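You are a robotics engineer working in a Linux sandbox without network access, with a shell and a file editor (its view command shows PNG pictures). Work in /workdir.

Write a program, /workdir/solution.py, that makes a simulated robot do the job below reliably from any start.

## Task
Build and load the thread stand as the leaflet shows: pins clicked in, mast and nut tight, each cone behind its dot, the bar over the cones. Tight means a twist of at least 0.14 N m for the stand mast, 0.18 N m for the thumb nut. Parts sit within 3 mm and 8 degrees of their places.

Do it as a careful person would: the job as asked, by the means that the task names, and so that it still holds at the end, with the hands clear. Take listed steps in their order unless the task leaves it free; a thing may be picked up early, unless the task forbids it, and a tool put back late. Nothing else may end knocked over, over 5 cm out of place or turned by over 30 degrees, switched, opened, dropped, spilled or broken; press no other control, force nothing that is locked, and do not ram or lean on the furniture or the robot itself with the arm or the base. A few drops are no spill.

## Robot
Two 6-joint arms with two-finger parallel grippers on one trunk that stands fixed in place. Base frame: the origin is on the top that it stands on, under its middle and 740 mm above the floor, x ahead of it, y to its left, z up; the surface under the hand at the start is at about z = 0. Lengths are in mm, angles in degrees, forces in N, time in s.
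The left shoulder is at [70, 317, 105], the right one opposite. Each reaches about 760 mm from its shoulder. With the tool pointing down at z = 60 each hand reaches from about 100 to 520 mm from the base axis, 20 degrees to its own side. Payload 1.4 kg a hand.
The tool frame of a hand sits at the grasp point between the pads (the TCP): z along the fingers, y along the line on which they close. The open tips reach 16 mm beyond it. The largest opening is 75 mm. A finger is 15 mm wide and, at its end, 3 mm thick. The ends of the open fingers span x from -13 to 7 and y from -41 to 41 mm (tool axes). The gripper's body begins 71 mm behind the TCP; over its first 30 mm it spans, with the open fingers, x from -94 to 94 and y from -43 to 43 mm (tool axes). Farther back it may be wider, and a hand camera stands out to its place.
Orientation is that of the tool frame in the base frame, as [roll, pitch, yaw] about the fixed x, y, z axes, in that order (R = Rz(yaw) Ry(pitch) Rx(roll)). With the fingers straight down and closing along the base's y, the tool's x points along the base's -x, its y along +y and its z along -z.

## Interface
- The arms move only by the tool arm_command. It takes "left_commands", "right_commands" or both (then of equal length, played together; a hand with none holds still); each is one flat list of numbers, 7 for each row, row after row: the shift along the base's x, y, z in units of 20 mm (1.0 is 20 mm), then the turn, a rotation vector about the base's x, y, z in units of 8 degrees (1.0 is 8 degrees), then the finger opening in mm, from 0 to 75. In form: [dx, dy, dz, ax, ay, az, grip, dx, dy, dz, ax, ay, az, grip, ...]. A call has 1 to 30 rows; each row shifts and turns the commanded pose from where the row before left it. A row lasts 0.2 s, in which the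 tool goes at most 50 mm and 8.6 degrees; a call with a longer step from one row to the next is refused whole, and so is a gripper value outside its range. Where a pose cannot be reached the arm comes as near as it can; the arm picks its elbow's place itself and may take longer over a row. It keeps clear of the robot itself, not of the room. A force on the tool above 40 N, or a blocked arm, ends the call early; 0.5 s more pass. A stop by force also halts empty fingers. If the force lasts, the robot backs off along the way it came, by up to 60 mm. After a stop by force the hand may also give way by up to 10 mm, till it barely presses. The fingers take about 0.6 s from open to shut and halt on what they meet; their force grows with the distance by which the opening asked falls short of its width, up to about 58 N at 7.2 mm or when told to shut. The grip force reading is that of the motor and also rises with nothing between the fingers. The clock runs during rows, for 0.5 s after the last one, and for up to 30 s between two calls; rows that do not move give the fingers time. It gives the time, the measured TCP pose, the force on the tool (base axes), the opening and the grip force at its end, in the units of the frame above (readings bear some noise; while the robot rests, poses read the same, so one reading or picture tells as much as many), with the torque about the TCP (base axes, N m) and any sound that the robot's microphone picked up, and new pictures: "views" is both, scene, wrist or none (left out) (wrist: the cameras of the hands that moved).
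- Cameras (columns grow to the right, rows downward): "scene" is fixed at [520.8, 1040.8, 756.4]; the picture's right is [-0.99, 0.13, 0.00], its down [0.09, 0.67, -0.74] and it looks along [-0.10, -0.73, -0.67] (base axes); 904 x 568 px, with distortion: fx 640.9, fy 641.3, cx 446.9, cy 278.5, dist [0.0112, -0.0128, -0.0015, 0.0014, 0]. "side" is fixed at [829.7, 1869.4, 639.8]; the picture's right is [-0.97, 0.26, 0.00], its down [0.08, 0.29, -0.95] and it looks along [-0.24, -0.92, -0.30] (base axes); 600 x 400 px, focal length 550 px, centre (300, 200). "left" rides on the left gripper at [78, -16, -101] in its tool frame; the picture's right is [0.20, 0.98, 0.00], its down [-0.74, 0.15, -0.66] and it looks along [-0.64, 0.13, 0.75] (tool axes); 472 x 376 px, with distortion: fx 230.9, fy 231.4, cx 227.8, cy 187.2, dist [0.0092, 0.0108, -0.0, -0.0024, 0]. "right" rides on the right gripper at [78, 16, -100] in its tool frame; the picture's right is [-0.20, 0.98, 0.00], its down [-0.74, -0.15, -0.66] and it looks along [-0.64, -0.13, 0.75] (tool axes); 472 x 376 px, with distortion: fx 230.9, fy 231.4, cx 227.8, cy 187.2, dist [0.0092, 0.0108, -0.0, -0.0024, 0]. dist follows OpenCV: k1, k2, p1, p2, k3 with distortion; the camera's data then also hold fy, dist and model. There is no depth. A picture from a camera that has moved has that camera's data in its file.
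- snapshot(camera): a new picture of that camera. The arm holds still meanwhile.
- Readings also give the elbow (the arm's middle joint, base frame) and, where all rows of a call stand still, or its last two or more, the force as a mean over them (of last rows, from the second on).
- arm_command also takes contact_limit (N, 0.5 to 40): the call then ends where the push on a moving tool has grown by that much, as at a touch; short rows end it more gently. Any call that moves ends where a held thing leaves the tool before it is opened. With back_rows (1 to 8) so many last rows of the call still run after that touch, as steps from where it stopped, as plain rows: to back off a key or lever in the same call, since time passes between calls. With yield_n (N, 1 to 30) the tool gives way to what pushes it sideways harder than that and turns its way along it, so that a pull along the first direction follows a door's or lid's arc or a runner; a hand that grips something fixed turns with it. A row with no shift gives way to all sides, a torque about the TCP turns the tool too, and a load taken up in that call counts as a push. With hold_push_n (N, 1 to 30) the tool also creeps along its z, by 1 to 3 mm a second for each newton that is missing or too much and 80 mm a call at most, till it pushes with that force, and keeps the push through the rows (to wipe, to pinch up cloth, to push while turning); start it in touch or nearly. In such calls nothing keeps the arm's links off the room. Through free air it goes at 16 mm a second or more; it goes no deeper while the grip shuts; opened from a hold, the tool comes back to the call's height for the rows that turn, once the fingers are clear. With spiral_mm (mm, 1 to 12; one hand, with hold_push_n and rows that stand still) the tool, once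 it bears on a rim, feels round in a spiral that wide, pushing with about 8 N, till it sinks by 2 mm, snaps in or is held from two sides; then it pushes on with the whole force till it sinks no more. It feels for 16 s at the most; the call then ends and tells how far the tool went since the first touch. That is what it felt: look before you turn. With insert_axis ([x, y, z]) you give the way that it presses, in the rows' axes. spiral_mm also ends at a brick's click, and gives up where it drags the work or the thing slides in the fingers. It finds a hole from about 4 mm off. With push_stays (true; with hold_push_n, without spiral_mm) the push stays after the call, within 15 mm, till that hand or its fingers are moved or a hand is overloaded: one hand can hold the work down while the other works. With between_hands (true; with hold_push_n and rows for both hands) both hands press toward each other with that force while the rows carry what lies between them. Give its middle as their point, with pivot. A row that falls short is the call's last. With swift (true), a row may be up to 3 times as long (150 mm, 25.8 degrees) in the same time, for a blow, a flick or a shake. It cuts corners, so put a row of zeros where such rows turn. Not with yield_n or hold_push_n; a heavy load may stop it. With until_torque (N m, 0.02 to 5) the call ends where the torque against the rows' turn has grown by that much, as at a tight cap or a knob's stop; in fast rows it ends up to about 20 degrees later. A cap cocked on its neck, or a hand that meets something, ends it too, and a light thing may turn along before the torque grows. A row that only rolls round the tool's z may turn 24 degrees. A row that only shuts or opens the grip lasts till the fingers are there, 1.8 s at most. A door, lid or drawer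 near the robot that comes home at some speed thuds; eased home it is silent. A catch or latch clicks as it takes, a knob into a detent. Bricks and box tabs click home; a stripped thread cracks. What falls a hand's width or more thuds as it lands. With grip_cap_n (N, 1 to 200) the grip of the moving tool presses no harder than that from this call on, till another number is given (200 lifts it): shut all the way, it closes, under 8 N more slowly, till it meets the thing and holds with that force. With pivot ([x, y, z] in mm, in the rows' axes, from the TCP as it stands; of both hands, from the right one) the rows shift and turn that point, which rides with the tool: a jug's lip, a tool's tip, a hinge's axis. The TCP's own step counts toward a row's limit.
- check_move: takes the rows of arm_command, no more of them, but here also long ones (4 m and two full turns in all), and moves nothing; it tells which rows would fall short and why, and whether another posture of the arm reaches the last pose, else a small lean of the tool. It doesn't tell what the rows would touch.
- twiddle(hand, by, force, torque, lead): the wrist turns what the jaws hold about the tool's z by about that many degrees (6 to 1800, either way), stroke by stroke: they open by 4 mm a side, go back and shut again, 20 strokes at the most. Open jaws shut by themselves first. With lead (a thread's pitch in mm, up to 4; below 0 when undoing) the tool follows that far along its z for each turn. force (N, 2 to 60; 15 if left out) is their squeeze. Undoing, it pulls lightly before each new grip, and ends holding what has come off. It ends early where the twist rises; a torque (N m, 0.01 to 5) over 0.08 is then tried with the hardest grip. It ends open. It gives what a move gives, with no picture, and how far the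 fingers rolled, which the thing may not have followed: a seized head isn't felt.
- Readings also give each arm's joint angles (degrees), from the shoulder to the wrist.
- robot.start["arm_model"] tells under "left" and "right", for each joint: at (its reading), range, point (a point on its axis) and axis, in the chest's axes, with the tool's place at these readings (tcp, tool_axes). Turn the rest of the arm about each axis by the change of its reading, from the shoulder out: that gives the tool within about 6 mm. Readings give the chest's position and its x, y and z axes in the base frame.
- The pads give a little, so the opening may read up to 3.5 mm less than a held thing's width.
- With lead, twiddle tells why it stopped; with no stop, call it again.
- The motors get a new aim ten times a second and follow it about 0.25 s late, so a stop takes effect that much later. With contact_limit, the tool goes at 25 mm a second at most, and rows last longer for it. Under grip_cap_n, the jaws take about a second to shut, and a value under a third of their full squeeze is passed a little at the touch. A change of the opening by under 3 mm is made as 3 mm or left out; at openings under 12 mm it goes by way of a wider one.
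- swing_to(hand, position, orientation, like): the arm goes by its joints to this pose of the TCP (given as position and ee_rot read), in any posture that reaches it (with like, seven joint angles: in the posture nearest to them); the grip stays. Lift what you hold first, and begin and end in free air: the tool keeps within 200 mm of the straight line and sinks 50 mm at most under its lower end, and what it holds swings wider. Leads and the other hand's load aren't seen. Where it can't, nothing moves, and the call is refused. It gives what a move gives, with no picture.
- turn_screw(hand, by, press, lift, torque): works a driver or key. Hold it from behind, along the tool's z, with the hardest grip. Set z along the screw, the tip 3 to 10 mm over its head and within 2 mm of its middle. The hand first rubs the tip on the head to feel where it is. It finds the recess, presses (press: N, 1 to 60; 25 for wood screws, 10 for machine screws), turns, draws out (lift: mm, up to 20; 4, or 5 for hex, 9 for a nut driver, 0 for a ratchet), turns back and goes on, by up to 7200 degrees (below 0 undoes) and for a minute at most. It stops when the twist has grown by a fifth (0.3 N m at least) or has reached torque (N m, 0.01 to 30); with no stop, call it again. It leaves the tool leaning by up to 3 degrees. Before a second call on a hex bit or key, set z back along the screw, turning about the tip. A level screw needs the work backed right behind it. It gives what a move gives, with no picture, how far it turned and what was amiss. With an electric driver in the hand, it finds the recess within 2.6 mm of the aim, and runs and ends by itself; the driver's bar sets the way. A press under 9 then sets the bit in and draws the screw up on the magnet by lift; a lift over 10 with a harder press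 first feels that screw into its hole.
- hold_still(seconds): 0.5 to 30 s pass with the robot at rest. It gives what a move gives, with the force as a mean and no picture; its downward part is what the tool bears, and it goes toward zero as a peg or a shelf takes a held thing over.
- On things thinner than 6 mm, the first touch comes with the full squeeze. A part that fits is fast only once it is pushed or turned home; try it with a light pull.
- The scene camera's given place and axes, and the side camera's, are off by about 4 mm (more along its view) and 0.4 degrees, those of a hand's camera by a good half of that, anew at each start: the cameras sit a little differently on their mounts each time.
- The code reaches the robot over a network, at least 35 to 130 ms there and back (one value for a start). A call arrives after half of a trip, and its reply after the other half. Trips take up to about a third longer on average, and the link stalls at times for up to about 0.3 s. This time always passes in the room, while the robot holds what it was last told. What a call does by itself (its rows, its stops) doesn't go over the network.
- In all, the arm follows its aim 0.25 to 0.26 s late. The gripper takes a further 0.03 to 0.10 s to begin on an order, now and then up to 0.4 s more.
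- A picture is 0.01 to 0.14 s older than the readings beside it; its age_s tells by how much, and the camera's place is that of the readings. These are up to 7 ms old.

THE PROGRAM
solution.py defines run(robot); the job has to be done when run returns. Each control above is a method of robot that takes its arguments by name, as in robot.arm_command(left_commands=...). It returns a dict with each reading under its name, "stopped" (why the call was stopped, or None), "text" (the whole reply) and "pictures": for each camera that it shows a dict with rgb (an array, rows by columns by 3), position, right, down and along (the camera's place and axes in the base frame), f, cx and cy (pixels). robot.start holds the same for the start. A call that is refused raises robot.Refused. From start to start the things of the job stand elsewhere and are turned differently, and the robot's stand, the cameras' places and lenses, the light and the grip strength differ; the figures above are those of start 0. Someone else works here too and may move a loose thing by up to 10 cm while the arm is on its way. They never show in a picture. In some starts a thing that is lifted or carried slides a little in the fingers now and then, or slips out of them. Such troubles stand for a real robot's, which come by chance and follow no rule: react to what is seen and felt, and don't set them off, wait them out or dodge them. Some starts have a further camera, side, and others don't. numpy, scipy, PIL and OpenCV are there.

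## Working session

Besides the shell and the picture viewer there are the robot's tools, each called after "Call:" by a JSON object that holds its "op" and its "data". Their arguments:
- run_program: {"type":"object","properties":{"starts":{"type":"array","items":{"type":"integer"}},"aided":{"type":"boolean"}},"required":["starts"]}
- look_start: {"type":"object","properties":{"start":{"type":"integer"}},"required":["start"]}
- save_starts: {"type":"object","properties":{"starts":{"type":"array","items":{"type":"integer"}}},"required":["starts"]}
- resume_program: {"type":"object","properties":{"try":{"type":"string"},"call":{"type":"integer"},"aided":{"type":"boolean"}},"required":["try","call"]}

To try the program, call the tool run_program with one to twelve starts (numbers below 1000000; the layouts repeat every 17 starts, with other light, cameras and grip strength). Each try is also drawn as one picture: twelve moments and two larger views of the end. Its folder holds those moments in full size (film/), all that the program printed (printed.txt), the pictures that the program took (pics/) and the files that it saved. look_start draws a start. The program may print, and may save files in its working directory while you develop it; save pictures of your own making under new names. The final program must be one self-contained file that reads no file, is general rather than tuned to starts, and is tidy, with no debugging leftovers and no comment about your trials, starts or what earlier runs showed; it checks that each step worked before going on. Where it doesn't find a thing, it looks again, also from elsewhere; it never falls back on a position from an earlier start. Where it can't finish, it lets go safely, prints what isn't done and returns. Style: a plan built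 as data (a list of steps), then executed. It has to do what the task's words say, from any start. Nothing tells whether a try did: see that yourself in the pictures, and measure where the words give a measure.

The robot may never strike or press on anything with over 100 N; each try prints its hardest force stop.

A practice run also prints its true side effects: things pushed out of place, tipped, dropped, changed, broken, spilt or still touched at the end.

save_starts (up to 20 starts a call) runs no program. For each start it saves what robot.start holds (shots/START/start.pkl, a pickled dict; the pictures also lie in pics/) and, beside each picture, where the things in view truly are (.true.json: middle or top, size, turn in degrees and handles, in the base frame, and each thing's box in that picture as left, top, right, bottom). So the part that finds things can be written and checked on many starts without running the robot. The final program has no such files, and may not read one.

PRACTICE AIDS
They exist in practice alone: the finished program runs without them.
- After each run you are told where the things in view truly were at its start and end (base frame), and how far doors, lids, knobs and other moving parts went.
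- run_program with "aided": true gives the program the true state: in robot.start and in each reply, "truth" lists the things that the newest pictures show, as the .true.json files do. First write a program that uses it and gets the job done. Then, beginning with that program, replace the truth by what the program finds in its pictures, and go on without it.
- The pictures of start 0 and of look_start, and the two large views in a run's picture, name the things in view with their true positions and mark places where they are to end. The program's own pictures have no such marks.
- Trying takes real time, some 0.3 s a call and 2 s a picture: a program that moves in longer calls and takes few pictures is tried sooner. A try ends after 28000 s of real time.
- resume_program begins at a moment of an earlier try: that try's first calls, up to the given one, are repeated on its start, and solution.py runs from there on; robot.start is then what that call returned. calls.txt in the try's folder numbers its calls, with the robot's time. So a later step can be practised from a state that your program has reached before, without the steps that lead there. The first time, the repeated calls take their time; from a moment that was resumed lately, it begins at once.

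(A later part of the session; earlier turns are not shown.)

Call:
{"op": "run_program", "data": {"starts": [0,35,42,48,38,39,41,43,44,47,51,52]}}

```text
start 0: the program ran to its end; ended at 1176 s after 741 calls; force stops 0; side effects: none; picture: runs/026_start0/film.png
truly, at the start (base frame, mm): cone holder middle [445.0, 404.0, 20.0], turned -130.0 degrees; overlock cone middle [318.0, -1.0, 54.0], turned -139.0 degrees; cone holder middle [398.0, 628.0, 20.0], turned -33.0 degrees; overlock cone middle [222.0, 66.0, 54.0], turned -161.0 degrees; cone holder middle [634.0, 375.0, 20.0], turned -45.0 degrees; overlock cone middle [260.0, -102.0, 54.0], turned -154.0 degrees; cone holder middle [609.0, 518.0, 20.0], turned 154.0 degrees; overlock cone middle [128.0, 20.0, 54.0], turned -123.0 degrees; guide bar middle [126.0, 183.0, 5.0], turned -129.0 degrees; pin cushion middle [752.0, 439.0, 17.0], turned 7.0 degrees; spool pin middle [414.0, 479.0, 51.0], turned -143.0 degrees; spool pin middle [376.0, 450.0, 51.0], turned -143.0 degrees; spool pin middle [338.0, 421.0, 51.0], turned -143.0 degrees; spool pin middle [299.0, 392.0, 51.0], turned -143.0 degrees; stand mast middle [255.0, 358.0, 103.0], turned -143.0 degrees; thumb nut middle [347.0, 316.0, 9.0], turned -27.0 degrees
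truly, at the end (base frame, mm): cone holder middle [355.0, 89.0, 50.0], turned -176.0 degrees; overlock cone middle [547.0, 281.0, 88.0], turned -94.0 degrees; cone holder middle [411.0, 144.0, 50.0], turned -176.0 degrees; overlock cone middle [492.0, 227.0, 88.0], turned -177.0 degrees; cone holder middle [547.0, 280.0, 50.0], turned -50.0 degrees; overlock cone middle [411.0, 144.0, 88.0], turned -149.0 degrees; cone holder middle [491.0, 226.0, 50.0], turned 59.0 degrees; overlock cone middle [355.0, 89.0, 88.0], turned -78.0 degrees; guide bar middle [451.0, 184.0, 200.0], turned 45.0 degrees; pin cushion middle [413.0, 223.0, 33.0], turned -39.0 degrees; spool pin middle [356.0, 90.0, 57.0], turned 153.0 degrees; spool pin middle [410.0, 144.0, 57.0], turned 94.0 degrees; spool pin middle [492.0, 226.0, 57.0], turned -146.0 degrees; spool pin middle [547.0, 281.0, 57.0], turned -168.0 degrees; stand mast middle [451.0, 185.0, 123.0], turned -175.0 degrees; thumb nut middle [451.0, 185.0, 214.0], turned -74.0 degrees
The thread stand is built and loaded.

start 35: the program ran to its end; ended at 1260 s after 807 calls; force stops 0; side effects: none; picture: runs/026_start35/film.png
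truly, at the start (base frame, mm): cone holder middle [459.0, 161.0, 20.0], turned -58.0 degrees; overlock cone middle [429.0, -355.0, 54.0], turned -110.0 degrees; cone holder middle [169.0, -30.0, 20.0], turned 58.0 degrees; overlock cone middle [328.0, -342.0, 54.0], turned -10.0 degrees; cone holder middle [642.0, 208.0, 20.0], turned 44.0 degrees; overlock cone middle [526.0, -469.0, 54.0], turned -69.0 degrees; cone holder middle [149.0, 177.0, 20.0], turned -143.0 degrees; overlock cone middle [329.0, -438.0, 54.0], turned -106.0 degrees; guide bar middle [187.0, -247.0, 5.0], turned -92.0 degrees; pin cushion middle [201.0, 67.0, 17.0], turned 5.0 degrees; spool pin middle [308.0, 161.0, 51.0], turned -98.0 degrees; spool pin middle [301.0, 113.0, 51.0], turned -98.0 degrees; spool pin middle [295.0, 66.0, 51.0], turned -98.0 degrees; spool pin middle [289.0, 18.0, 51.0], turned -98.0 degrees; stand mast middle [281.0, -37.0, 103.0], turned -98.0 degrees; thumb nut middle [282.0, -126.0, 9.0], turned -72.0 degrees
truly, at the end (base frame, mm): cone holder middle [439.0, 35.0, 50.0], turned -75.0 degrees; overlock cone middle [439.0, 34.0, 88.0], turned -60.0 degrees; cone holder middle [438.0, -235.0, 50.0], turned -83.0 degrees; overlock cone middle [439.0, -42.0, 88.0], turned 45.0 degrees; cone holder middle [438.0, -42.0, 50.0], turned -19.0 degrees; overlock cone middle [437.0, -158.0, 88.0], turned 31.0 degrees; cone holder middle [439.0, -158.0, 50.0], turned 175.0 degrees; overlock cone middle [438.0, -235.0, 88.0], turned -66.0 degrees; guide bar middle [438.0, -100.0, 200.0], turned 90.0 degrees; pin cushion middle [383.0, -100.0, 33.0], turned -55.0 degrees; spool pin middle [438.0, 35.0, 57.0], turned -101.0 degrees; spool pin middle [438.0,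 -158.0, 57.0], turned -62.0 degrees; stand mast middle [438.0, -100.0, 123.0], turned -110.0 degrees; thumb nut middle [438.0, -100.0, 214.0], turned -122.0 degrees; stand base middle [420.0, -100.0, 21.0], turned -90.0 degrees; pin block middle [294.0, 62.0, 13.0], turned -98.0 degrees
The thread stand is built and loaded.

start 42: the program ran to its end; ended at 1506 s after 1093 calls; force stops 0; side effects: none; picture: runs/026_start42/film.png
truly, at the start (base frame, mm): cone holder middle [274.0, 147.0, 20.0], turned 1.0 degrees; overlock cone middle [452.0, -244.0, 54.0], turned -85.0 degrees; cone holder middle [413.0, 436.0, 20.0], turned -77.0 degrees; overlock cone middle [345.0, -233.0, 54.0], turned -91.0 degrees; cone holder middle [591.0, 161.0, 20.0], turned -176.0 degrees; overlock cone middle [480.0, -376.0, 54.0], turned -92.0 degrees; cone holder middle [334.0, 328.0, 20.0], turned -54.0 degrees; overlock cone middle [347.0, -360.0, 54.0], turned -67.0 degrees; guide bar middle [252.0, -241.0, 5.0], turned 92.0 degrees; pin cushion middle [440.0, 278.0, 17.0], turned 134.0 degrees; spool pin middle [187.0, 140.0, 51.0], turned -100.0 degrees; spool pin middle [179.0, 93.0, 51.0], turned -100.0 degrees; spool pin middle [171.0, 46.0, 51.0], turned -100.0 degrees; spool pin middle [163.0, -2.0, 51.0], turned -100.0 degrees; stand mast middle [153.0, -57.0, 103.0], turned -100.0 degrees; thumb nut middle [304.0, -27.0, 9.0], turned -80.0 degrees
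truly, at the end (base frame, mm): overlock cone middle [438.0, 135.0, 88.0], turned -45.0 degrees; cone holder middle [439.0, 58.0, 50.0], turned -171.0 degrees; overlock cone middle [438.0, 58.0, 88.0], turned -71.0 degrees; cone holder middle [437.0, -135.0, 50.0], turned -163.0 degrees; overlock cone middle [438.0, -57.0, 88.0], turned -12.0 degrees; cone holder middle [438.0, 135.0, 50.0], turned -82.0 degrees; overlock cone middle [437.0, -135.0, 88.0], turned -37.0 degrees; guide bar middle [437.0, 0.0, 200.0], turned 90.0 degrees; pin cushion middle [383.0, 0.0, 33.0], turned 123.0 degrees; spool pin middle [438.0, -58.0, 57.0], turned -90.0 degrees; spool pin middle [438.0, -135.0, 57.0], turned -150.0 degrees; spool pin middle [438.0, 58.0, 57.0], turned -111.0 degrees; spool pin middle [438.0, 135.0, 57.0], turned -51.0 degrees; stand mast middle [438.0, 0.0, 123.0], turned -60.0 degrees; thumb nut middle [438.0, 0.0, 214.0], turned -92.0 degrees; pin block middle [170.0, 42.0, 13.0], turned -100.0 degrees
The thread stand is built and loaded.

start 48: the program ran to its end; ended at 1069 s after 656 calls; force stops 0; side effects: none; picture: runs/026_start48/film.png
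truly, at the start (base frame, mm): cone holder middle [197.0, -9.0, 20.0], turned -150.0 degrees; overlock cone middle [464.0, -462.0, 54.0], turned -102.0 degrees; cone holder middle [125.0, 165.0, 20.0], turned 40.0 degrees; overlock cone middle [368.0, -452.0, 54.0], turned 109.0 degrees; cone holder middle [437.0, 69.0, 20.0], turned 134.0 degrees; overlock cone middle [438.0, -565.0, 54.0], turned -86.0 degrees; cone holder middle [609.0, 137.0, 20.0], turned 179.0 degrees; overlock cone middle [349.0, -549.0, 54.0], turned -107.0 degrees; guide bar middle [205.0, -416.0, 5.0], turned -83.0 degrees; pin cushion middle [303.0, 217.0, 17.0], turned 23.0 degrees; spool pin middle [310.0, 104.0, 51.0], turned -91.0 degrees; spool pin middle [309.0, 56.0, 51.0], turned -91.0 degrees; spool pin middle [309.0, 8.0, 51.0], turned -91.0 degrees; spool pin middle [308.0, -40.0, 51.0], turned -91.0 degrees; stand mast middle [307.0, -96.0, 103.0], turned -91.0 degrees; thumb nut middle [303.0, -249.0, 9.0], turned -70.0 degrees
truly, at the end (base frame, mm): cone holder middle [437.0, -142.0, 50.0], turned -160.0 degrees; overlock cone middle [438.0, -65.0, 88.0], turned -49.0 degrees; cone holder middle [437.0, -258.0, 50.0], turned 9.0 degrees; overlock cone middle [438.0, -142.0, 88.0], turned -154.0 degrees; cone holder middle [438.0, -336.0, 50.0], turned 83.0 degrees; overlock cone middle [437.0, -258.0, 88.0], turned -95.0 degrees; cone holder middle [438.0, -65.0, 50.0], turned 159.0 degrees; overlock cone middle [438.0, -335.0, 88.0], turned -77.0 degrees; guide bar middle [438.0, -201.0, 200.0], turned 91.0 degrees; pin cushion middle [385.0, -199.0, 33.0], turned -37.0 degrees; spool pin middle [438.0, -335.0, 57.0], turned -149.0 degrees; spool pin middle [438.0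, -142.0, 57.0], turned -100.0 degrees; spool pin middle [438.0, -65.0, 57.0], turned -131.0 degrees; spool pin middle [438.0, -258.0, 57.0], turned 168.0 degrees; stand mast middle [438.0, -200.0, 123.0], turned -121.0 degrees; thumb nut middle [438.0, -200.0, 214.0], turned -102.0 degrees
The thread stand is built and loaded.

start 38: the program ran to its end; ended at 1163 s after 759 calls; force stops 0; side effects: none; picture: runs/026_start38/film.png
truly, at the start (base frame, mm): cone holder middle [141.0, -79.0, 20.0], turned 170.0 degrees; overlock cone middle [486.0, -364.0, 54.0], turned -94.0 degrees; cone holder middle [437.0, 373.0, 20.0], turned 42.0 degrees; overlock cone middle [359.0, -351.0, 54.0], turned -101.0 degrees; cone holder middle [619.0, 176.0, 20.0], turned 57.0 degrees; overlock cone middle [486.0, -487.0, 54.0], turned -73.0 degrees; cone holder middle [158.0, 258.0, 20.0], turned -123.0 degrees; overlock cone middle [393.0, -452.0, 54.0], turned -98.0 degrees; guide bar middle [250.0, -306.0, 5.0], turned -95.0 degrees; pin cushion middle [411.0, 188.0, 17.0], turned 138.0 degrees; spool pin middle [280.0, 212.0, 51.0], turned -85.0 degrees; spool pin middle [284.0, 164.0, 51.0], turned -85.0 degrees; spool pin middle [288.0, 116.0, 51.0], turned -85.0 degrees; spool pin middle [292.0, 69.0, 51.0], turned -85.0 degrees; stand mast middle [297.0, 13.0, 103.0], turned -85.0 degrees; thumb nut middle [316.0, -55.0, 9.0], turned -64.0 degrees
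truly, at the end (base frame, mm): cone holder middle [438.0, -236.0, 50.0], turned 115.0 degrees; overlock cone middle [438.0, 34.0, 88.0], turned -41.0 degrees; cone holder middle [438.0, 35.0, 50.0], turned -1.0 degrees; overlock cone middle [439.0, -41.0, 88.0], turned -11.0 degrees; cone holder middle [438.0, -42.0, 50.0], turned -3.0 degrees; overlock cone middle [439.0, -158.0, 88.0], turned 36.0 degrees; cone holder middle [438.0, -158.0, 50.0], turned 86.0 degrees; overlock cone middle [439.0, -236.0, 88.0], turned -68.0 degrees; guide bar middle [437.0, -101.0, 200.0], turned -91.0 degrees; pin cushion middle [384.0, -99.0, 33.0], turned 68.0 degrees; spool pin middle [438.0, 35.0, 57.0], turned -100.0 degrees; spool pin middle [438.0, -235.0, 57.0], turned -141.0 degrees; spool pin middle [438.0, -42.0, 57.0], turned -120.0 degrees; spool pin middle [438.0, -158.0, 57.0], turned 166.0 degrees; stand mast middle [438.0, -100.0, 123.0], turned -110.0 degrees; thumb nut middle [438.0, -100.0, 214.0], turned -115.0 degrees
The thread stand is built and loaded.

start 39: the program ran to its end; ended at 1191 s after 774 calls; force stops 0; side effects: none; picture: runs/026_start39/film.png
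truly, at the start (base frame, mm): cone holder middle [169.0, -78.0, 20.0], turned 17.0 degrees; overlock cone middle [569.0, -320.0, 54.0], turned -79.0 degrees; cone holder middle [218.0, 361.0, 20.0], turned 58.0 degrees; overlock cone middle [388.0, -347.0, 54.0], turned -101.0 degrees; cone holder middle [422.0, 201.0, 20.0], turned 60.0 degrees; overlock cone middle [460.0, -487.0, 54.0], turned -125.0 degrees; cone holder middle [371.0, 302.0, 20.0], turned 164.0 degrees; overlock cone middle [339.0, -455.0, 54.0], turned -106.0 degrees; guide bar middle [233.0, -324.0, 5.0], turned -85.0 degrees; pin cushion middle [206.0, 103.0, 17.0], turned -180.0 degrees; spool pin middle [295.0, 196.0, 51.0], turned -96.0 degrees; spool pin middle [290.0, 149.0, 51.0], turned -96.0 degrees; spool pin middle [285.0, 101.0, 51.0], turned -96.0 degrees; spool pin middle [279.0, 53.0, 51.0], turned -96.0 degrees; stand mast middle [273.0, -3.0, 103.0], turned -96.0 degrees; thumb nut middle [265.0, -98.0, 9.0], turned -80.0 degrees
truly, at the end (base frame, mm): cone holder middle [437.0, -235.0, 50.0], turned -44.0 degrees; overlock cone middle [437.0, 35.0, 88.0], turned -37.0 degrees; cone holder middle [438.0, 36.0, 50.0], turned -23.0 degrees; overlock cone middle [438.0, -41.0, 88.0], turned -1.0 degrees; cone holder middle [438.0, -158.0, 50.0], turned 27.0 degrees; overlock cone middle [438.0, -158.0, 88.0], turned -26.0 degrees; cone holder middle [438.0, -41.0, 50.0], turned 95.0 degrees; overlock cone middle [438.0, -234.0, 88.0], turned -66.0 degrees; guide bar middle [438.0, -100.0, 200.0], turned 90.0 degrees; pin cushion middle [384.0, -100.0, 33.0], turned 120.0 degrees; spool pin middle [438.0, 35.0, 57.0], turned -113.0 degrees; spool pin middle [438.0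, -235.0, 57.0], turned -154.0 degrees; spool pin middle [438.0, -42.0, 57.0], turned -100.0 degrees; spool pin middle [438.0, -158.0, 57.0], turned 149.0 degrees; stand mast middle [438.0, -100.0, 123.0], turned -120.0 degrees; thumb nut middle [438.0, -100.0, 214.0], turned -161.0 degrees
The thread stand is built and loaded.

start 41: the program ran to its end; ended at 1149 s after 755 calls; force stops 0; side effects: none; picture: runs/026_start41/film.png
truly, at the start (base frame, mm): cone holder middle [347.0, 289.0, 20.0], turned 112.0 degrees; overlock cone middle [447.0, -348.0, 54.0], turned -77.0 degrees; cone holder middle [429.0, 132.0, 20.0], turned 24.0 degrees; overlock cone middle [328.0, -344.0, 54.0], turned -81.0 degrees; cone holder middle [550.0, 182.0, 20.0], turned 151.0 degrees; overlock cone middle [468.0, -442.0, 54.0], turned -108.0 degrees; cone holder middle [642.0, 287.0, 20.0], turned -127.0 degrees; overlock cone middle [375.0, -447.0, 54.0], turned -105.0 degrees; guide bar middle [197.0, -308.0, 5.0], turned -105.0 degrees; pin cushion middle [106.0, 153.0, 17.0], turned 120.0 degrees; spool pin middle [236.0, 199.0, 51.0], turned -82.0 degrees; spool pin middle [242.0, 152.0, 51.0], turned -82.0 degrees; spool pin middle [248.0, 104.0, 51.0], turned -82.0 degrees; spool pin middle [255.0, 57.0, 51.0], turned -82.0 degrees; stand mast middle [262.0, 1.0, 103.0], turned -82.0 degrees; thumb nut middle [310.0, -193.0, 9.0], turned -94.0 degrees
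truly, at the end (base frame, mm): cone holder middle [438.0, -158.0, 50.0], turned 64.0 degrees; overlock cone middle [439.0, 35.0, 88.0], turned -37.0 degrees; cone holder middle [437.0, -235.0, 50.0], turned -16.0 degrees; overlock cone middle [439.0, -42.0, 88.0], turned -50.0 degrees; cone holder middle [439.0, 35.0, 50.0], turned 130.0 degrees; overlock cone middle [438.0, -158.0, 88.0], turned -8.0 degrees; cone holder middle [439.0, -42.0, 50.0], turned 165.0 degrees; overlock cone middle [437.0, -235.0, 88.0], turned -74.0 degrees; guide bar middle [438.0, -101.0, 200.0], turned -90.0 degrees; pin cushion middle [384.0, -99.0, 33.0], turned 20.0 degrees; spool pin middle [438.0, -235.0, 57.0], turned -141.0 degrees; spool pin middle [438.0, -42.0, 57.0], turned -100.0 degrees; spool pin middle [438.0, -158.0, 57.0], turned 161.0 degrees; stand mast middle [438.0, -100.0, 123.0], turned -110.0 degrees; thumb nut middle [438.0, -100.0, 214.0], turned -148.0 degrees; pin block middle [248.0, 100.0, 13.0], turned -82.0 degrees
The thread stand is built and loaded.

start 43: the program ran to its end; ended at 1123 s after 782 calls; force stops 0; side effects: none; picture: runs/026_start43/film.png
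truly, at the start (base frame, mm): cone holder middle [170.0, -14.0, 20.0], turned 32.0 degrees; overlock cone middle [440.0, -399.0, 54.0], turned -106.0 degrees; cone holder middle [503.0, 288.0, 20.0], turned 1.0 degrees; overlock cone middle [346.0, -378.0, 54.0], turned 100.0 degrees; cone holder middle [547.0, 112.0, 20.0], turned 16.0 degrees; overlock cone middle [537.0, -492.0, 54.0], turned -104.0 degrees; cone holder middle [453.0, 207.0, 20.0], turned -122.0 degrees; overlock cone middle [352.0, -527.0, 54.0], turned -128.0 degrees; guide bar middle [259.0, -350.0, 5.0], turned -89.0 degrees; pin cushion middle [378.0, 78.0, 17.0], turned -32.0 degrees; spool pin middle [268.0, 106.0, 51.0], turned -84.0 degrees; spool pin middle [274.0, 58.0, 51.0], turned -84.0 degrees; spool pin middle [279.0, 10.0, 51.0], turned -84.0 degrees; spool pin middle [285.0, -37.0, 51.0], turned -84.0 degrees; stand mast middle [291.0, -93.0, 103.0], turned -84.0 degrees; thumb nut middle [277.0, -159.0, 9.0], turned -115.0 degrees
truly, at the end (base frame, mm): cone holder middle [338.0, 5.0, 50.0], turned 26.0 degrees; overlock cone middle [335.0, 83.0, 88.0], turned -42.0 degrees; cone holder middle [334.0, 82.0, 50.0], turned -43.0 degrees; overlock cone middle [339.0, 5.0, 88.0], turned -177.0 degrees; cone holder middle [348.0, -188.0, 50.0], turned -21.0 degrees; overlock cone middle [344.0, -111.0, 88.0], turned -1.0 degrees; cone holder middle [344.0, -111.0, 50.0], turned -125.0 degrees; overlock cone middle [349.0, -188.0, 88.0], turned -65.0 degrees; guide bar middle [342.0, -52.0, 200.0], turned 127.0 degrees; pin cushion middle [366.0, 143.0, 17.0], turned -58.0 degrees; spool pin middle [349.0, -188.0, 57.0], turned -128.0 degrees; spool pin middle [338.0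, 5.0, 57.0], turned -97.0 degrees; spool pin middle [344.0, -111.0, 57.0], turned 172.0 degrees; spool pin middle [334.0, 82.0, 57.0], turned -65.0 degrees; stand mast middle [341.0, -53.0, 123.0], turned -97.0 degrees; thumb nut middle [341.0, -53.0, 214.0], turned -127.0 degrees
Giving up: no arm can bring the cushion to its place.
Not done: the cushion at 0 mm along the row

start 44: the program ran to its end; ended at 1370 s after 891 calls; force stops 0; side effects: none; picture: runs/026_start44/film.png
truly, at the start (base frame, mm): cone holder middle [164.0, 106.0, 20.0], turned 168.0 degrees; overlock cone middle [449.0, -395.0, 54.0], turned -135.0 degrees; cone holder middle [421.0, 93.0, 20.0], turned 31.0 degrees; overlock cone middle [358.0, -389.0, 54.0], turned -83.0 degrees; cone holder middle [176.0, -10.0, 20.0], turned 148.0 degrees; overlock cone middle [539.0, -473.0, 54.0], turned -87.0 degrees; cone holder middle [443.0, 279.0, 20.0], turned -125.0 degrees; overlock cone middle [346.0, -503.0, 54.0], turned -140.0 degrees; guide bar middle [169.0, -280.0, 5.0], turned -87.0 degrees; pin cushion middle [429.0, 171.0, 17.0], turned -87.0 degrees; spool pin middle [265.0, 100.0, 51.0], turned -90.0 degrees; spool pin middle [265.0, 52.0, 51.0], turned -90.0 degrees; spool pin middle [265.0, 4.0, 51.0], turned -90.0 degrees; spool pin middle [265.0, -44.0, 51.0], turned -90.0 degrees; stand mast middle [265.0, -100.0, 103.0], turned -90.0 degrees; thumb nut middle [254.0, -250.0, 9.0], turned -111.0 degrees
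truly, at the end (base frame, mm): cone holder middle [439.0, -92.0, 50.0], turned 145.0 degrees; overlock cone middle [438.0, -15.0, 88.0], turned -85.0 degrees; cone holder middle [438.0, -208.0, 50.0], turned 51.0 degrees; overlock cone middle [440.0, -92.0, 88.0], turned -42.0 degrees; cone holder middle [438.0, -285.0, 50.0], turned 86.0 degrees; overlock cone middle [439.0, -208.0, 88.0], turned -28.0 degrees; cone holder middle [438.0, -15.0, 50.0], turned -165.0 degrees; overlock cone middle [438.0, -285.0, 88.0], turned -110.0 degrees; guide bar middle [438.0, -151.0, 200.0], turned 90.0 degrees; pin cushion middle [383.0, -149.0, 33.0], turned -128.0 degrees; spool pin middle [438.0, -285.0, 57.0], turned -150.0 degrees; spool pin middle [438.0, -208.0, 57.0], turned 140.0 degrees; spool pin middle [438.0, -92.0, 57.0], turned -101.0 degrees; spool pin middle [438.0, -15.0, 57.0], turned -69.0 degrees; stand mast middle [438.0, -150.0, 123.0], turned -110.0 degrees; thumb nut middle [438.0, -150.0, 214.0], turned 156.0 degrees
The thread stand is built and loaded.

start 47: the program ran to its end; ended at 1134 s after 742 calls; force stops 0; side effects: none; picture: runs/026_start47/film.png
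truly, at the start (base frame, mm): cone holder middle [181.0, 242.0, 20.0], turned -132.0 degrees; overlock cone middle [461.0, -330.0, 54.0], turned -100.0 degrees; cone holder middle [183.0, -89.0, 20.0], turned -126.0 degrees; overlock cone middle [354.0, -360.0, 54.0], turned -110.0 degrees; cone holder middle [513.0, 166.0, 20.0], turned -89.0 degrees; overlock cone middle [557.0, -418.0, 54.0], turned -107.0 degrees; cone holder middle [389.0, 177.0, 20.0], turned -148.0 degrees; overlock cone middle [397.0, -460.0, 54.0], turned -91.0 degrees; guide bar middle [193.0, -311.0, 5.0], turned -92.0 degrees; pin cushion middle [406.0, 367.0, 17.0], turned 142.0 degrees; spool pin middle [287.0, 171.0, 51.0], turned -90.0 degrees; spool pin middle [287.0, 123.0, 51.0], turned -90.0 degrees; spool pin middle [288.0, 75.0, 51.0], turned -90.0 degrees; spool pin middle [288.0, 27.0, 51.0], turned -90.0 degrees; stand mast middle [289.0, -29.0, 103.0], turned -90.0 degrees; thumb nut middle [286.0, -222.0, 9.0], turned -71.0 degrees
truly, at the end (base frame, mm): cone holder middle [438.0, -235.0, 50.0], turned 168.0 degrees; overlock cone middle [439.0, 36.0, 88.0], turned -61.0 degrees; cone holder middle [438.0, -42.0, 50.0], turned -125.0 degrees; overlock cone middle [438.0, -42.0, 88.0], turned -42.0 degrees; cone holder middle [438.0, 35.0, 50.0], turned -110.0 degrees; overlock cone middle [438.0, -158.0, 88.0], turned -18.0 degrees; cone holder middle [438.0, -158.0, 50.0], turned -137.0 degrees; overlock cone middle [437.0, -234.0, 88.0], turned -51.0 degrees; guide bar middle [439.0, -101.0, 200.0], turned -91.0 degrees; pin cushion middle [384.0, -100.0, 33.0], turned 122.0 degrees; spool pin middle [438.0, 35.0, 57.0], turned -102.0 degrees; spool pin middle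 [438.0, -235.0, 57.0], turned -141.0 degrees; spool pin middle [438.0, -42.0, 57.0], turned -101.0 degrees; spool pin middle [438.0, -158.0, 57.0], turned 162.0 degrees; stand mast middle [438.0, -100.0, 123.0], turned -110.0 degrees; thumb nut middle [438.0, -100.0, 214.0], turned -106.0 degrees
The thread stand is built and loaded.

start 51: the program ran to its end; ended at 1146 s after 726 calls; force stops 0; side effects: none; picture: runs/026_start51/film.png
truly, at the start (base frame, mm): cone holder middle [445.0, 404.0, 20.0], turned -130.0 degrees; overlock cone middle [318.0, -1.0, 54.0], turned -139.0 degrees; cone holder middle [398.0, 628.0, 20.0], turned -33.0 degrees; overlock cone middle [222.0, 66.0, 54.0], turned -161.0 degrees; cone holder middle [634.0, 375.0, 20.0], turned -45.0 degrees; overlock cone middle [260.0, -102.0, 54.0], turned -154.0 degrees; cone holder middle [609.0, 518.0, 20.0], turned 154.0 degrees; overlock cone middle [128.0, 20.0, 54.0], turned -123.0 degrees; guide bar middle [126.0, 183.0, 5.0], turned -129.0 degrees; pin cushion middle [752.0, 439.0, 17.0], turned 7.0 degrees; spool pin middle [414.0, 479.0, 51.0], turned -143.0 degrees; spool pin middle [376.0, 450.0, 51.0], turned -143.0 degrees; spool pin middle [338.0, 421.0, 51.0], turned -143.0 degrees; spool pin middle [299.0, 392.0, 51.0], turned -143.0 degrees; stand mast middle [255.0, 358.0, 103.0], turned -143.0 degrees; thumb nut middle [347.0, 316.0, 9.0], turned -27.0 degrees
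truly, at the end (base frame, mm): cone holder middle [355.0, 90.0, 50.0], turned -175.0 degrees; overlock cone middle [546.0, 282.0, 88.0], turned -94.0 degrees; cone holder middle [410.0, 144.0, 50.0], turned -179.0 degrees; overlock cone middle [492.0, 227.0, 88.0], turned -176.0 degrees; cone holder middle [547.0, 281.0, 50.0], turned -61.0 degrees; overlock cone middle [411.0, 144.0, 88.0], turned -138.0 degrees; cone holder middle [492.0, 226.0, 50.0], turned 60.0 degrees; overlock cone middle [355.0, 89.0, 88.0], turned -77.0 degrees; guide bar middle [451.0, 185.0, 200.0], turned 45.0 degrees; pin cushion middle [412.0, 224.0, 33.0], turned -36.0 degrees; spool pin middle [355.0, 90.0, 57.0], turned 152.0 degrees; spool pin middle [410.0, 144.0, 57.0], turned 91.0 degrees; spool pin middle [492.0, 226.0, 57.0], turned -146.0 degrees; spool pin middle [546.0, 281.0, 57.0], turned -166.0 degrees; stand mast middle [451.0, 185.0, 123.0], turned -175.0 degrees; thumb nut middle [451.0, 185.0, 214.0], turned -84.0 degrees
The thread stand is built and loaded.

start 52: the program ran to its end; ended at 1154 s after 785 calls; force stops 0; side effects: none; picture: runs/026_start52/film.png
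truly, at the start (base frame, mm): cone holder middle [459.0, 161.0, 20.0], turned -58.0 degrees; overlock cone middle [429.0, -355.0, 54.0], turned -110.0 degrees; cone holder middle [169.0, -30.0, 20.0], turned 58.0 degrees; overlock cone middle [328.0, -342.0, 54.0], turned -10.0 degrees; cone holder middle [642.0, 208.0, 20.0], turned 44.0 degrees; overlock cone middle [526.0, -469.0, 54.0], turned -69.0 degrees; cone holder middle [149.0, 177.0, 20.0], turned -143.0 degrees; overlock cone middle [329.0, -438.0, 54.0], turned -106.0 degrees; guide bar middle [187.0, -247.0, 5.0], turned -92.0 degrees; pin cushion middle [201.0, 67.0, 17.0], turned 5.0 degrees; spool pin middle [301.0, 113.0, 51.0], turned -98.0 degrees; spool pin middle [295.0, 66.0, 51.0], turned -98.0 degrees; spool pin middle [289.0, 18.0, 51.0], turned -98.0 degrees; stand mast middle [281.0, -37.0, 103.0], turned -98.0 degrees; thumb nut middle [282.0, -126.0, 9.0], turned -72.0 degrees; stand base middle [420.0, -100.0, 21.0], turned -90.0 degrees
truly, at the end (base frame, mm): cone holder middle [438.0, 35.0, 50.0], turned -67.0 degrees; overlock cone middle [439.0, 34.0, 88.0], turned -64.0 degrees; cone holder middle [438.0, -235.0, 50.0], turned 9.0 degrees; overlock cone middle [439.0, -42.0, 88.0], turned 30.0 degrees; cone holder middle [439.0, -42.0, 50.0], turned -17.0 degrees; overlock cone middle [437.0, -158.0, 88.0], turned 31.0 degrees; cone holder middle [437.0, -158.0, 50.0], turned 168.0 degrees; overlock cone middle [438.0, -235.0, 88.0], turned -83.0 degrees; guide bar middle [438.0, -101.0, 200.0], turned -90.0 degrees; pin cushion middle [384.0, -100.0, 33.0], turned -55.0 degrees; spool pin middle [438.0, -235.0, 57.0], turned -141.0 degrees; spool pin middle [438.0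, -158.0, 57.0], turned -72.0 degrees; stand mast middle [438.0, -100.0, 123.0], turned -120.0 degrees; thumb nut middle [438.0, -100.0, 214.0], turned -122.0 degrees; stand base middle [420.0, -100.0, 21.0], turned -90.0 degrees; pin block middle [294.0, 61.0, 13.0], turned -98.0 degrees
The thread stand is built and loaded.
```

```bash
cd /workdir; cat dev/tr.sh; cat dev/nt.sh; dev/tr.sh 026 12 2>&1 | cut -c1-200 | head -100
```

```text
#!/bin/bash
# tr.sh RUN [n]: troubles per start
for d in $(ls -d /workdir/runs/$1_start* | sort -V); do echo "== $(basename $d) probes: $(grep ' probe ' $d/notes.txt | awk '{print substr($4,1,3)}' | uniq -c | awk '{printf "%s%s ",$2,$1}') $(grep AUDIT $d/notes.txt | cut -d' ' -f3-)"; grep -e TROUBLE -e FOUND -e SLID -e REPLY -e ANEW -e FAIL -e GIVING $d/notes.txt | grep -v "\['heard: snap'\]" | sed -e 's/approached as far as the arm can: //' -e 's/  REPLY arm_command//' | cut -c1-150 | head -${2:-8}; done
#!/bin/bash
# nt.sh RUN START a b [width] [grep -v pattern]
awk -v a=$3 -v b=$4 '{n=substr($1,2)+0} n>=a&&n<=b' /workdir/runs/$1_start$2/notes.txt | grep -v -e "${6:-XXXX}" -e 'stops so far: 1.\]$' | cut -c1-${5:-150}
== 026_start0 probes: mas1 pin4 hol4 con4 bar1 nut1 cus1  AUDIT -0.11
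#408 t627 TROUBLE the yellow cone is not where it was
#413 t633 FOUND yellow cone 0 P[262.48 37.69 -0.00][-0.00 -0.00 -0.04]
#504 t742 SLID bar 0.91 0.99 -2.31 P[-0.05 2.04 2.49][0.35 0.08 0.20]
== 026_start35 probes: mas1 pin4 hol4 con4 bar1 nut2 cus1  AUDIT -0.29
#245 t396 SLID holder 0.22 0.97 10.38 P[-0.20 0.01 -10.35][-0.08 -0.05 0.00]
#324 t504 TROUBLE the holder is not where it was
#329 t511 FOUND holder 0 P[89.66 -57.38 0.00][0.00 -0.00 0.02]
#392 t601 SLID green cone 0.61 0.95 2.48 P[-1.41 0.29 -3.91][0.19 -0.21 -0.05]
#490 t725  stopped in row 4 (right hand): the held thing left the tool; the commanded pose is now the measured one ['stopped in row 4 (right hand): th
#490 t725 TROUBLE the blue cone has slipped out of the fingers
#496 t733 FOUND blue cone 0 P[328.54 -436.71 0.02][0.00 -0.00 -0.05]
#535 t783  stopped in row 5 (left hand): the held thing left the tool; the commanded pose is now the measured one ['stopped in row 5 (left hand): the 
#535 t783 TROUBLE the bar has slipped out of the fingers
#540 t790 FOUND bar 0 P[188.39 -246.43 0.07][0.00 0.01 177.28]
== 026_start38 probes: mas1 pin4 hol4 con4 bar1 nut2 cus1  AUDIT -0.36
#235 t371 TROUBLE the holder is not where it was
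#240 t377 FOUND holder 0 P[475.49 338.51 0.02][0.00 -0.00 0.08]
== 026_start39 probes: mas1 pin4 hol5 con4 bar1 nut2 cus1  AUDIT 0.11
#283 t441  stopped in row 4 (right hand): the held thing left the tool; the commanded pose is now the measured one ['stopped in row 4 (right hand): th
#283 t441 TROUBLE the holder has slipped out of the fingers
#284 t442  stopped in row 1 (right hand): the held thing left the tool; the commanded pose is now the measured one ['stopped in row 1 (right hand): th
#288 t449 FOUND holder 0 P[446.82 231.98 -0.02][-0.00 -0.00 0.00]
#307 t476 SLID holder 0.74 0.94 2.70 P[-4.02 -6.36 -0.83][2.24 -1.74 0.03]
#447 t642 TROUBLE the right arm does not reach that far
#526 t737  stopped in row 4 (right hand): the held thing left the tool; the commanded pose is now the measured one ['stopped in row 4 (right hand): th
#526 t737 TROUBLE the bar has slipped out of the fingers
#531 t743 FOUND bar 0 P[231.79 -325.08 -0.04][0.00 0.00 4.39]
#727 t1124  stopped in row 21 (right hand): the held thing left the tool; the commanded pose is now the measured one ['stopped in row 21 (right hand):
== 026_start41 probes: mas1 pin4 hol4 con4 bar1 nut2 cus1  AUDIT -0.09
== 026_start42 probes: mas3 pin4 hol4 con4 bar2 nut25 cus1  AUDIT -0.28
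#33 t53 TROUBLE the mast has gone down beside its stud
#664 t879 SLID nut 0.88 0.95 0.22 P[0.02 -0.02 -0.04][-0.02 -0.01 -0.00]
#712 t939 TROUBLE the nut did not find its way in
#770 t1005 TROUBLE the nut is not where it was
#795 t1037 TROUBLE the nut is nowhere to be found
#820 t1064 TROUBLE the nut is nowhere to be found
#840 t1086 FOUND nut 5 P[440.07 0.83 210.72][-0.03 -0.06 -0.14]
#840 t1086 ANEW nut 6.61 35 P[17.89 0.25 210.62][-0.04 -0.14 -0.00]
#1074 t1479 SLID cushion 0.53 0.64 0.49 P[1.38 0.10 -0.42][0.07 0.17 0.01]
== 026_start43 probes: mas1 pin4 hol4 con4 bar1 nut1  
#112 t210 SLID pin 0.84 0.92 13.56 P[-0.16 0.28 -13.57][-0.05 -0.04 -0.00]
#120 t220 SLID pin 0.68 0.92 0.24 P[0.61 -0.93 13.76][-0.24 -0.19 -0.01]
#191 t305 SLID pin 0.82 0.91 14.67 P[0.04 0.00 -14.32][-0.06 0.02 0.00]
#210 t327 TROUBLE the pin is not where it was
#215 t334 FOUND rack 0 P[295.53 38.38 0.00][0.00 0.00 42.55]
#249 t377 TROUBLE the holder is not where it was
#254 t383 FOUND holder 0 P[466.88 109.81 -0.01][0.00 -0.00 -0.01]
#757 t1099 TROUBLE no arm can bring the cushion to its place
#760 t1102 TROUBLE no arm can bring the cushion to its place
#763 t1104 TROUBLE no arm can bring the cushion to its place
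#766 t1106 TROUBLE no arm can bring the cushion to its place
#769 t1109 TROUBLE no arm can bring the cushion to its place
== 026_start44 probes: mas1 pin4 hol4 con4 bar2 nut2 cus1  AUDIT -0.15
#437 t619 SLID green cone 0.70 0.92 -0.15 P[-0.17 1.29 -0.07][1.29 0.17 -0.02]
#817 t1256  stopped in row 19 (right hand): the held thing left the tool; the commanded pose is now the measured one ['stopped in row 19 (right hand):
#835 t1292  stopped in row 19 (right hand): the held thing left the tool; the commanded pose is now the measured one ['stopped in row 19 (right hand):
== 026_start47 probes: mas1 pin4 hol4 con4 bar1 nut2 cus1  AUDIT -0.53
== 026_start48 probes: mas1 pin4 hol4 con4 bar1 nut1 cus1  AUDIT 0.85
#340 t525 SLID green cone 0.82 0.88 3.07 P[0.02 -0.00 -3.33][0.05 0.10 0.01]
== 026_start51 probes: mas2 pin4 hol4 con4 bar1 nut2 cus1  AUDIT -0.01
#397 t599 SLID red cone 0.66 0.91 0.38 P[-1.87 -1.64 -0.41][-1.12 1.38 0.01]
#491 t714 SLID bar 0.93 1.00 -1.76 P[-0.01 -2.03 1.95][-0.29 0.00 0.03]
#714 t1130 SLID cushion 0.50 0.66 4.32 P[-0.24 -0.55 -4.26][1.49 -1.31 0.01]
== 026_start52 probes: mas1 pin4 hol4 con4 bar1 nut2 cus1  AUDIT 0.15
#448 t617 SLID yellow cone 0.31 0.90 6.07 P[0.08 -0.05 -6.09][-0.05 0.09 -0.02]
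#491 t667 TROUBLE the blue cone is not where it was
#496 t674 FOUND blue cone 0 P[375.89 -335.99 0.01][0.00 -0.00 -0.01]
#536 t725  stopped in row 6 (left hand): the held thing left the tool; the commanded pose is now the measured one ['stopped in row 6 (left hand): the 
#536 t725 TROUBLE the bar has slipped out of the fingers
#541 t732 FOUND bar 0 P[215.32 -183.88 -0.01][0.00 -0.00 12.00]
```

View /workdir/runs/026_start43/film.png

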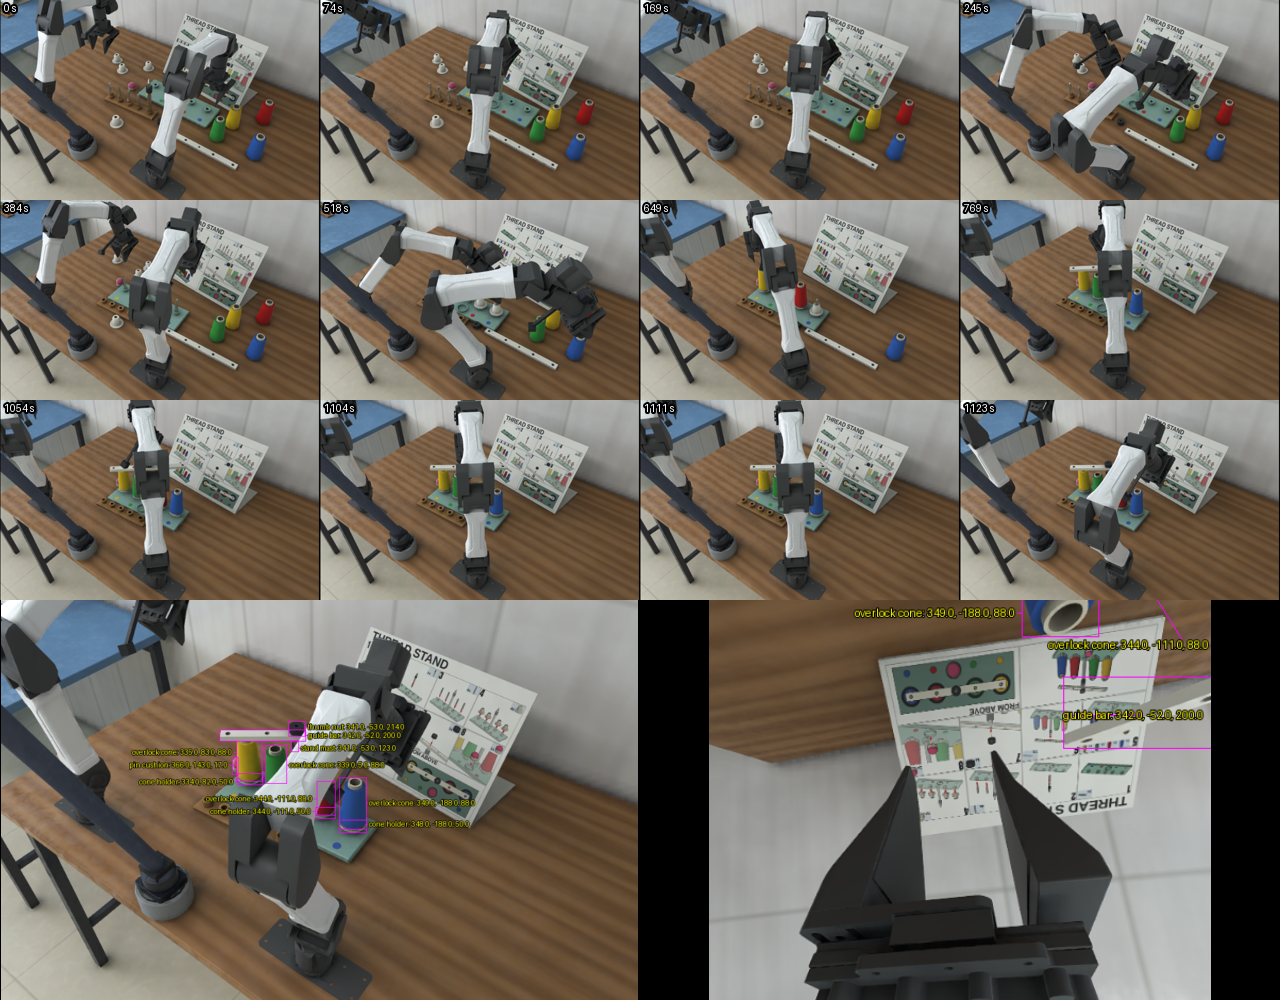

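```bash
cd /workdir; ls runs/026_start43 | head -30; cat runs/026_start43/printed.txt | head; dev/nt.sh 026 43 150 262 210 | grep -v -e lower -e click | head -120
```

```text
belief.pkl
calls.txt
cp101.txt
cp143.txt
cp174.txt
cp207.txt
cp245.txt
cp282.txt
cp311.txt
cp339.txt
cp369.txt
cp408.txt
cp449.txt
cp477.txt
cp504.txt
cp544.txt
cp7.txt
cp756.txt
film
film.png
log.pkl
notes.txt
pics
printed.txt
solution.py
Giving up: no arm can bring the cushion to its place.
Not done: the cushion at 0 mm along the row
#150 t258 look right pla45/1.0 rac208/0.9 pin58/0.8 pin52/0.9 pin24/1.0 hol50/0.8 cus57/0.9
#152 t259 look right pla39/1.0 rac226/0.9 pin62/0.8 pin58/1.0 pin26/1.0 hol48/0.9 cus63/0.7
#152 t259   settle [0.59 0.22 1.67] 0.07
#153 t260 closed pin 10.50 P[-0.85 -0.47 64.27][-95.91 137.15 12.59]
#155 t262 look right pin36/0.9 pla45/1.0 rac189/0.9 pin54/0.8 pin21/1.0 hol49/0.9 hol34/0.7 cus55/0.8
#155 t262 inhand P[-0.22 -0.79 64.46][-95.93 137.22 12.35] 10.50 36/0.89
#157 t265 look right pin36/0.9 pla237/0.9 lea36/1.0 rac34/0.8 mas111/0.8 pin45/1.0 hol46/0.7 hol36/0.8 cus47/0.8
#157 t265 inhand P[-0.27 -0.84 64.49][-95.95 137.24 12.35] 10.50 36/0.94
#159 t266 look right pin36/1.0 pla253/0.9 lea36/0.9 rac35/0.8 mas109/0.8 pin36/0.9 hol46/0.7 hol34/0.8 cus45/0.8
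#159 t266 inhand P[-0.32 -0.98 64.58][-95.93 137.22 12.44] 10.50 36/0.97
#162 t269 look right pin25/0.8 pla277/0.8 lea33/1.0 rac24/0.8 mas109/0.9 pin28/0.9 hol47/0.8 hol30/0.8 cus50/0.9
#162 t269 inhand P[-0.34 -1.05 64.63][-95.92 137.20 12.48] 10.50 25/0.84
#162 t269 probe pin (0, 0) [0.20 0.80 3.93] [1.27 0.61 -8.18] [0.31 -0.01 -8.71] 1.70
#169 t277   REPLY arm_command None ['heard: snap']
#174 t282 look right pla185/0.9 lea40/1.0 rac41/0.9 mas126/0.9 pin43/0.9 pin48/0.9 hol19/0.8 hol46/0.8 cus45/0.8
#174 t282 MOUNTED pin P[18.03 58.01 15.88][0.01 0.03 0.00] 48 0.92
#174 t282 CHECKPOINT 174
#175 t282 look scene pla232/0.9 lea146/1.0 rac200/0.9 mas74/0.9 pin35/1.0 pin34/0.9 hol14/0.9 hol50/0.8 hol45/0.8 hol43/0.8 con66/1.0 con73/0.9 con66/1.0 con74/1.0 bar147/1.0 cus39/0.9
#175 t282 CARRY pin 3.87 right 10 50 310 P[439.45 -207.63 16.05][-0.03 0.04 -0.05]
#177 t286 look right pla153/0.9 lea45/0.4 rac260/0.8 pin39/0.9 pin46/0.8 pin41/1.0 hol47/0.8 hol37/0.9 cus28/0.9
#177 t286   settle [-0.60 -1.05 -0.67] 0.40
#179 t287 look right pla148/0.9 rac311/0.9 pin38/0.9 pin50/1.0 pin20/0.9 hol47/0.8 cus27/0.9
#181 t289 look right pla136/1.0 rac319/0.9 pin40/0.9 pin55/0.9 pin14/0.9 hol26/0.7 cus24/0.8
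#181 t289   settle [0.11 0.57 -0.83] 0.15
#182 t290 closed pin 10.50 P[-0.30 -0.85 65.81][-72.08 154.70 6.21]
#184 t292 look right pin34/0.9 pla150/0.9 rac305/0.9 pin38/0.9 pin41/1.0 hol15/0.6
#184 t292 inhand P[-0.65 -0.85 65.83][-72.17 154.87 6.14] 10.50 34/0.91
#186 t299 look right pin34/0.9 pla236/0.9 mas109/0.7 con31/1.0 con73/1.0 con46/0.8 bar41/1.0
#186 t299 inhand P[-0.74 -0.94 66.00][-72.18 154.90 6.10] 10.50 34/0.85
#188 t301 look right pin34/0.8 pla251/0.9 mas106/0.8 con32/1.0 con75/1.0 con45/0.8 bar21/0.9
#188 t301 inhand P[-0.81 -1.00 66.17][-72.17 154.86 6.13] 10.50 34/0.82
#191 t305 SLID pin 0.82 0.91 14.67 P[0.04 0.00 -14.32][-0.06 0.02 0.00]
#191 t305 look right pin23/0.9 pla264/0.8 mas103/0.8 con31/1.0 con76/1.0 con44/0.8
#191 t305 inhand P[-0.87 -1.08 80.49][-72.14 154.83 6.20] 10.50 23/0.91
#191 t305 probe pin (0, 0) [-0.05 0.61 5.40] [0.31 -0.25 -10.15] [0.95 -0.34 -24.38] 0.50
#202 t316   REPLY arm_command None ['heard: snap']
#207 t322 look right pla210/0.9 mas118/0.8 pin49/0.9 con24/1.0 con71/1.0 con46/0.9 bar70/1.0
#207 t322 MOUNTED pin P[18.07 -58.04 16.15][0.10 -0.00 0.00] 49 0.86
#207 t322 CHECKPOINT 207
#208 t322 look scene pla218/0.9 rac242/0.9 pin33/0.9 pin27/0.9 pin34/0.9 hol46/0.8 hol50/0.8 hol45/0.8 hol43/0.8 con66/1.0 con73/0.9 con64/1.0 con74/1.0 bar139/1.0 cus39/1.0
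#208 t322 CARRY pin 6.13 right 15 50 0 P[439.83 -284.86 16.11][-0.03 0.04 -0.05]
#210 t327 look right pla51/0.0 rac130/0.0 pin46/0.2 hol47/0.9 hol22/0.9 cus54/0.1
#210 t327 TROUBLE the pin is not where it was
#214 t334 look right pla51/0.0 pin46/0.2 hol47/0.9 hol21/0.9 cus54/0.1
#215 t334 look scene pla342/0.0 mas95/0.4 pin33/0.0 pin35/0.3 pin33/0.0 pin28/0.1 hol39/0.8 hol50/0.8 con66/1.0 con73/1.0 con64/1.0 con74/1.0 bar170/1.0 nut31/0.0
#215 t334 REVIEW plate 342 0.04 [421.95 -149.77 0.05] [325.50 -53.31 -0.00]
#215 t334 REVIEW nut 31 0.00 [279.15 -158.94 -0.03] [279.15 -158.94 -0.03]
#215 t334 FOUND rack 0 P[295.53 38.38 0.00][0.00 0.00 42.55]
#216 t334 look scene pla173/1.0 rac98/0.5 mas97/0.9 pin35/0.9 pin33/0.9 hol35/0.9 hol50/0.8 con66/1.0 con73/1.0 con64/1.0 con73/1.0 bar170/1.0 nut26/0.0
#216 t334 REVIEW nut 26 0.00 [279.19 -159.06 -0.02] [279.19 -159.06 -0.02]
#216 t334 CARRY pin 6.07 right 15 20 20 P[350.60 -187.27 15.99][-0.00 0.01 3.03]
#218 t340 look right pla98/0.8 rac167/0.3 pin43/0.9 pin46/1.0 hol46/0.9 hol18/0.6 cus22/0.1
#218 t340   settle [-1.45 1.17 4.05] 0.58
#220 t342 look right pla94/0.8 rac180/0.3 pin44/0.9 pin51/1.0 hol41/0.8 hol13/0.5 cus20/0.0
#222 t343 look right pla95/0.7 rac183/0.3 pin46/0.9 pin57/1.0 hol41/0.8 cus22/0.1
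#222 t343   settle [0.59 0.19 1.07] 0.13
#223 t344 closed pin 10.80 P[-0.63 0.45 65.81][-29.12 162.51 4.08]
#225 t346 look right pin38/0.9 pla90/0.8 rac180/0.3 pin44/0.8 hol46/0.8 hol49/0.8 cus22/0.1
#225 t346 inhand P[-0.67 -0.26 65.66][-29.24 163.01 3.82] 10.50 38/0.87
#227 t351 look right pin37/1.0 pla228/0.8 rac31/0.1 mas64/0.9 pin47/1.0 pin15/0.9 hol42/0.8 cus18/0.3
#227 t351 inhand P[-0.85 -0.36 65.83][-29.22 163.02 3.76] 10.50 37/0.97
#229 t352 look right pin38/0.9 pla224/0.8 rac21/0.2 mas56/0.9 pin48/0.9 hol42/0.8
#229 t352 inhand P[-0.96 -0.41 65.97][-29.20 163.02 3.74] 10.80 38/0.87
#232 t355 look right pin27/0.9 pla237/0.8 rac20/0.3 mas49/0.9 pin48/0.9 hol42/0.8
#232 t355 inhand P[-1.04 -0.44 65.84][-29.19 162.97 3.77] 10.50 27/0.89
#232 t355 probe pin (0, 0) [-0.21 -0.35 4.16] [0.37 0.57 -7.74] [0.53 -0.14 -6.82] 1.20
#240 t364   REPLY arm_command None ['heard: snap']
#245 t368 look right pla194/0.8 rac34/0.1 mas68/0.9 pin46/1.0 pin22/1.0 pin48/1.0 hol42/0.8 cus16/0.5
#245 t368 MOUNTED pin P[18.03 -135.09 16.07][-0.11 0.00 0.00] 48 0.96
#245 t368 CHECKPOINT 245
#246 t368 look scene pla169/0.8 rac131/0.4 pin34/0.9 pin26/1.0 pin14/1.0 hol50/0.8 hol45/0.8 hol43/0.8 con66/1.0 con73/0.9 con64/1.0 con73/1.0 bar147/1.0 cus29/0.2
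#246 t368 REVIEW cushion 29 0.24 [379.91 77.92 0.05] [379.91 77.92 0.05]
#246 t368 CARRY holder 6.22 left 15 350 320 P[336.02 82.56 29.67][-0.00 0.02 3.11]
#249 t377 look left hol31/0.9 hol73/0.0 hol65/0.9
#249 t377 TROUBLE the holder is not where it was
#253 t383 look left hol25/0.9 hol65/0.9
#254 t383 look scene pla109/0.9 rac96/0.5 pin34/0.9 pin35/0.9 hol23/1.0 hol50/0.8 hol35/0.7 con66/1.0 con73/0.9 con64/1.0 con73/1.0 bar156/1.0 cus14/0.1
#254 t383 FOUND holder 0 P[466.88 109.81 -0.01][0.00 -0.00 -0.01]
#255 t383 look scene pla109/0.9 rac96/0.5 pin34/0.9 pin35/0.9 hol23/1.0 hol50/0.8 hol35/0.8 hol35/0.7 con66/1.0 con73/0.9 con64/1.0 con73/1.0 bar156/1.0 cus14/0.1
#255 t383 CARRY holder 6.23 left 15 0 320 P[335.88 82.38 29.66][-0.00 0.02 3.11]
#257 t389 look left hol23/1.0 hol74/0.9
#257 t389   settle [-1.12 1.83 -0.23] 0.64
#259 t390 look left hol15/1.0 hol87/0.9
#261 t392 look left hol91/0.9
#261 t392   settle [0.90 1.04 0.71] 0.34
#262 t394 closed holder 31.00 P[-1.06 -0.76 24.20][0.11 165.44 -0.12]
```

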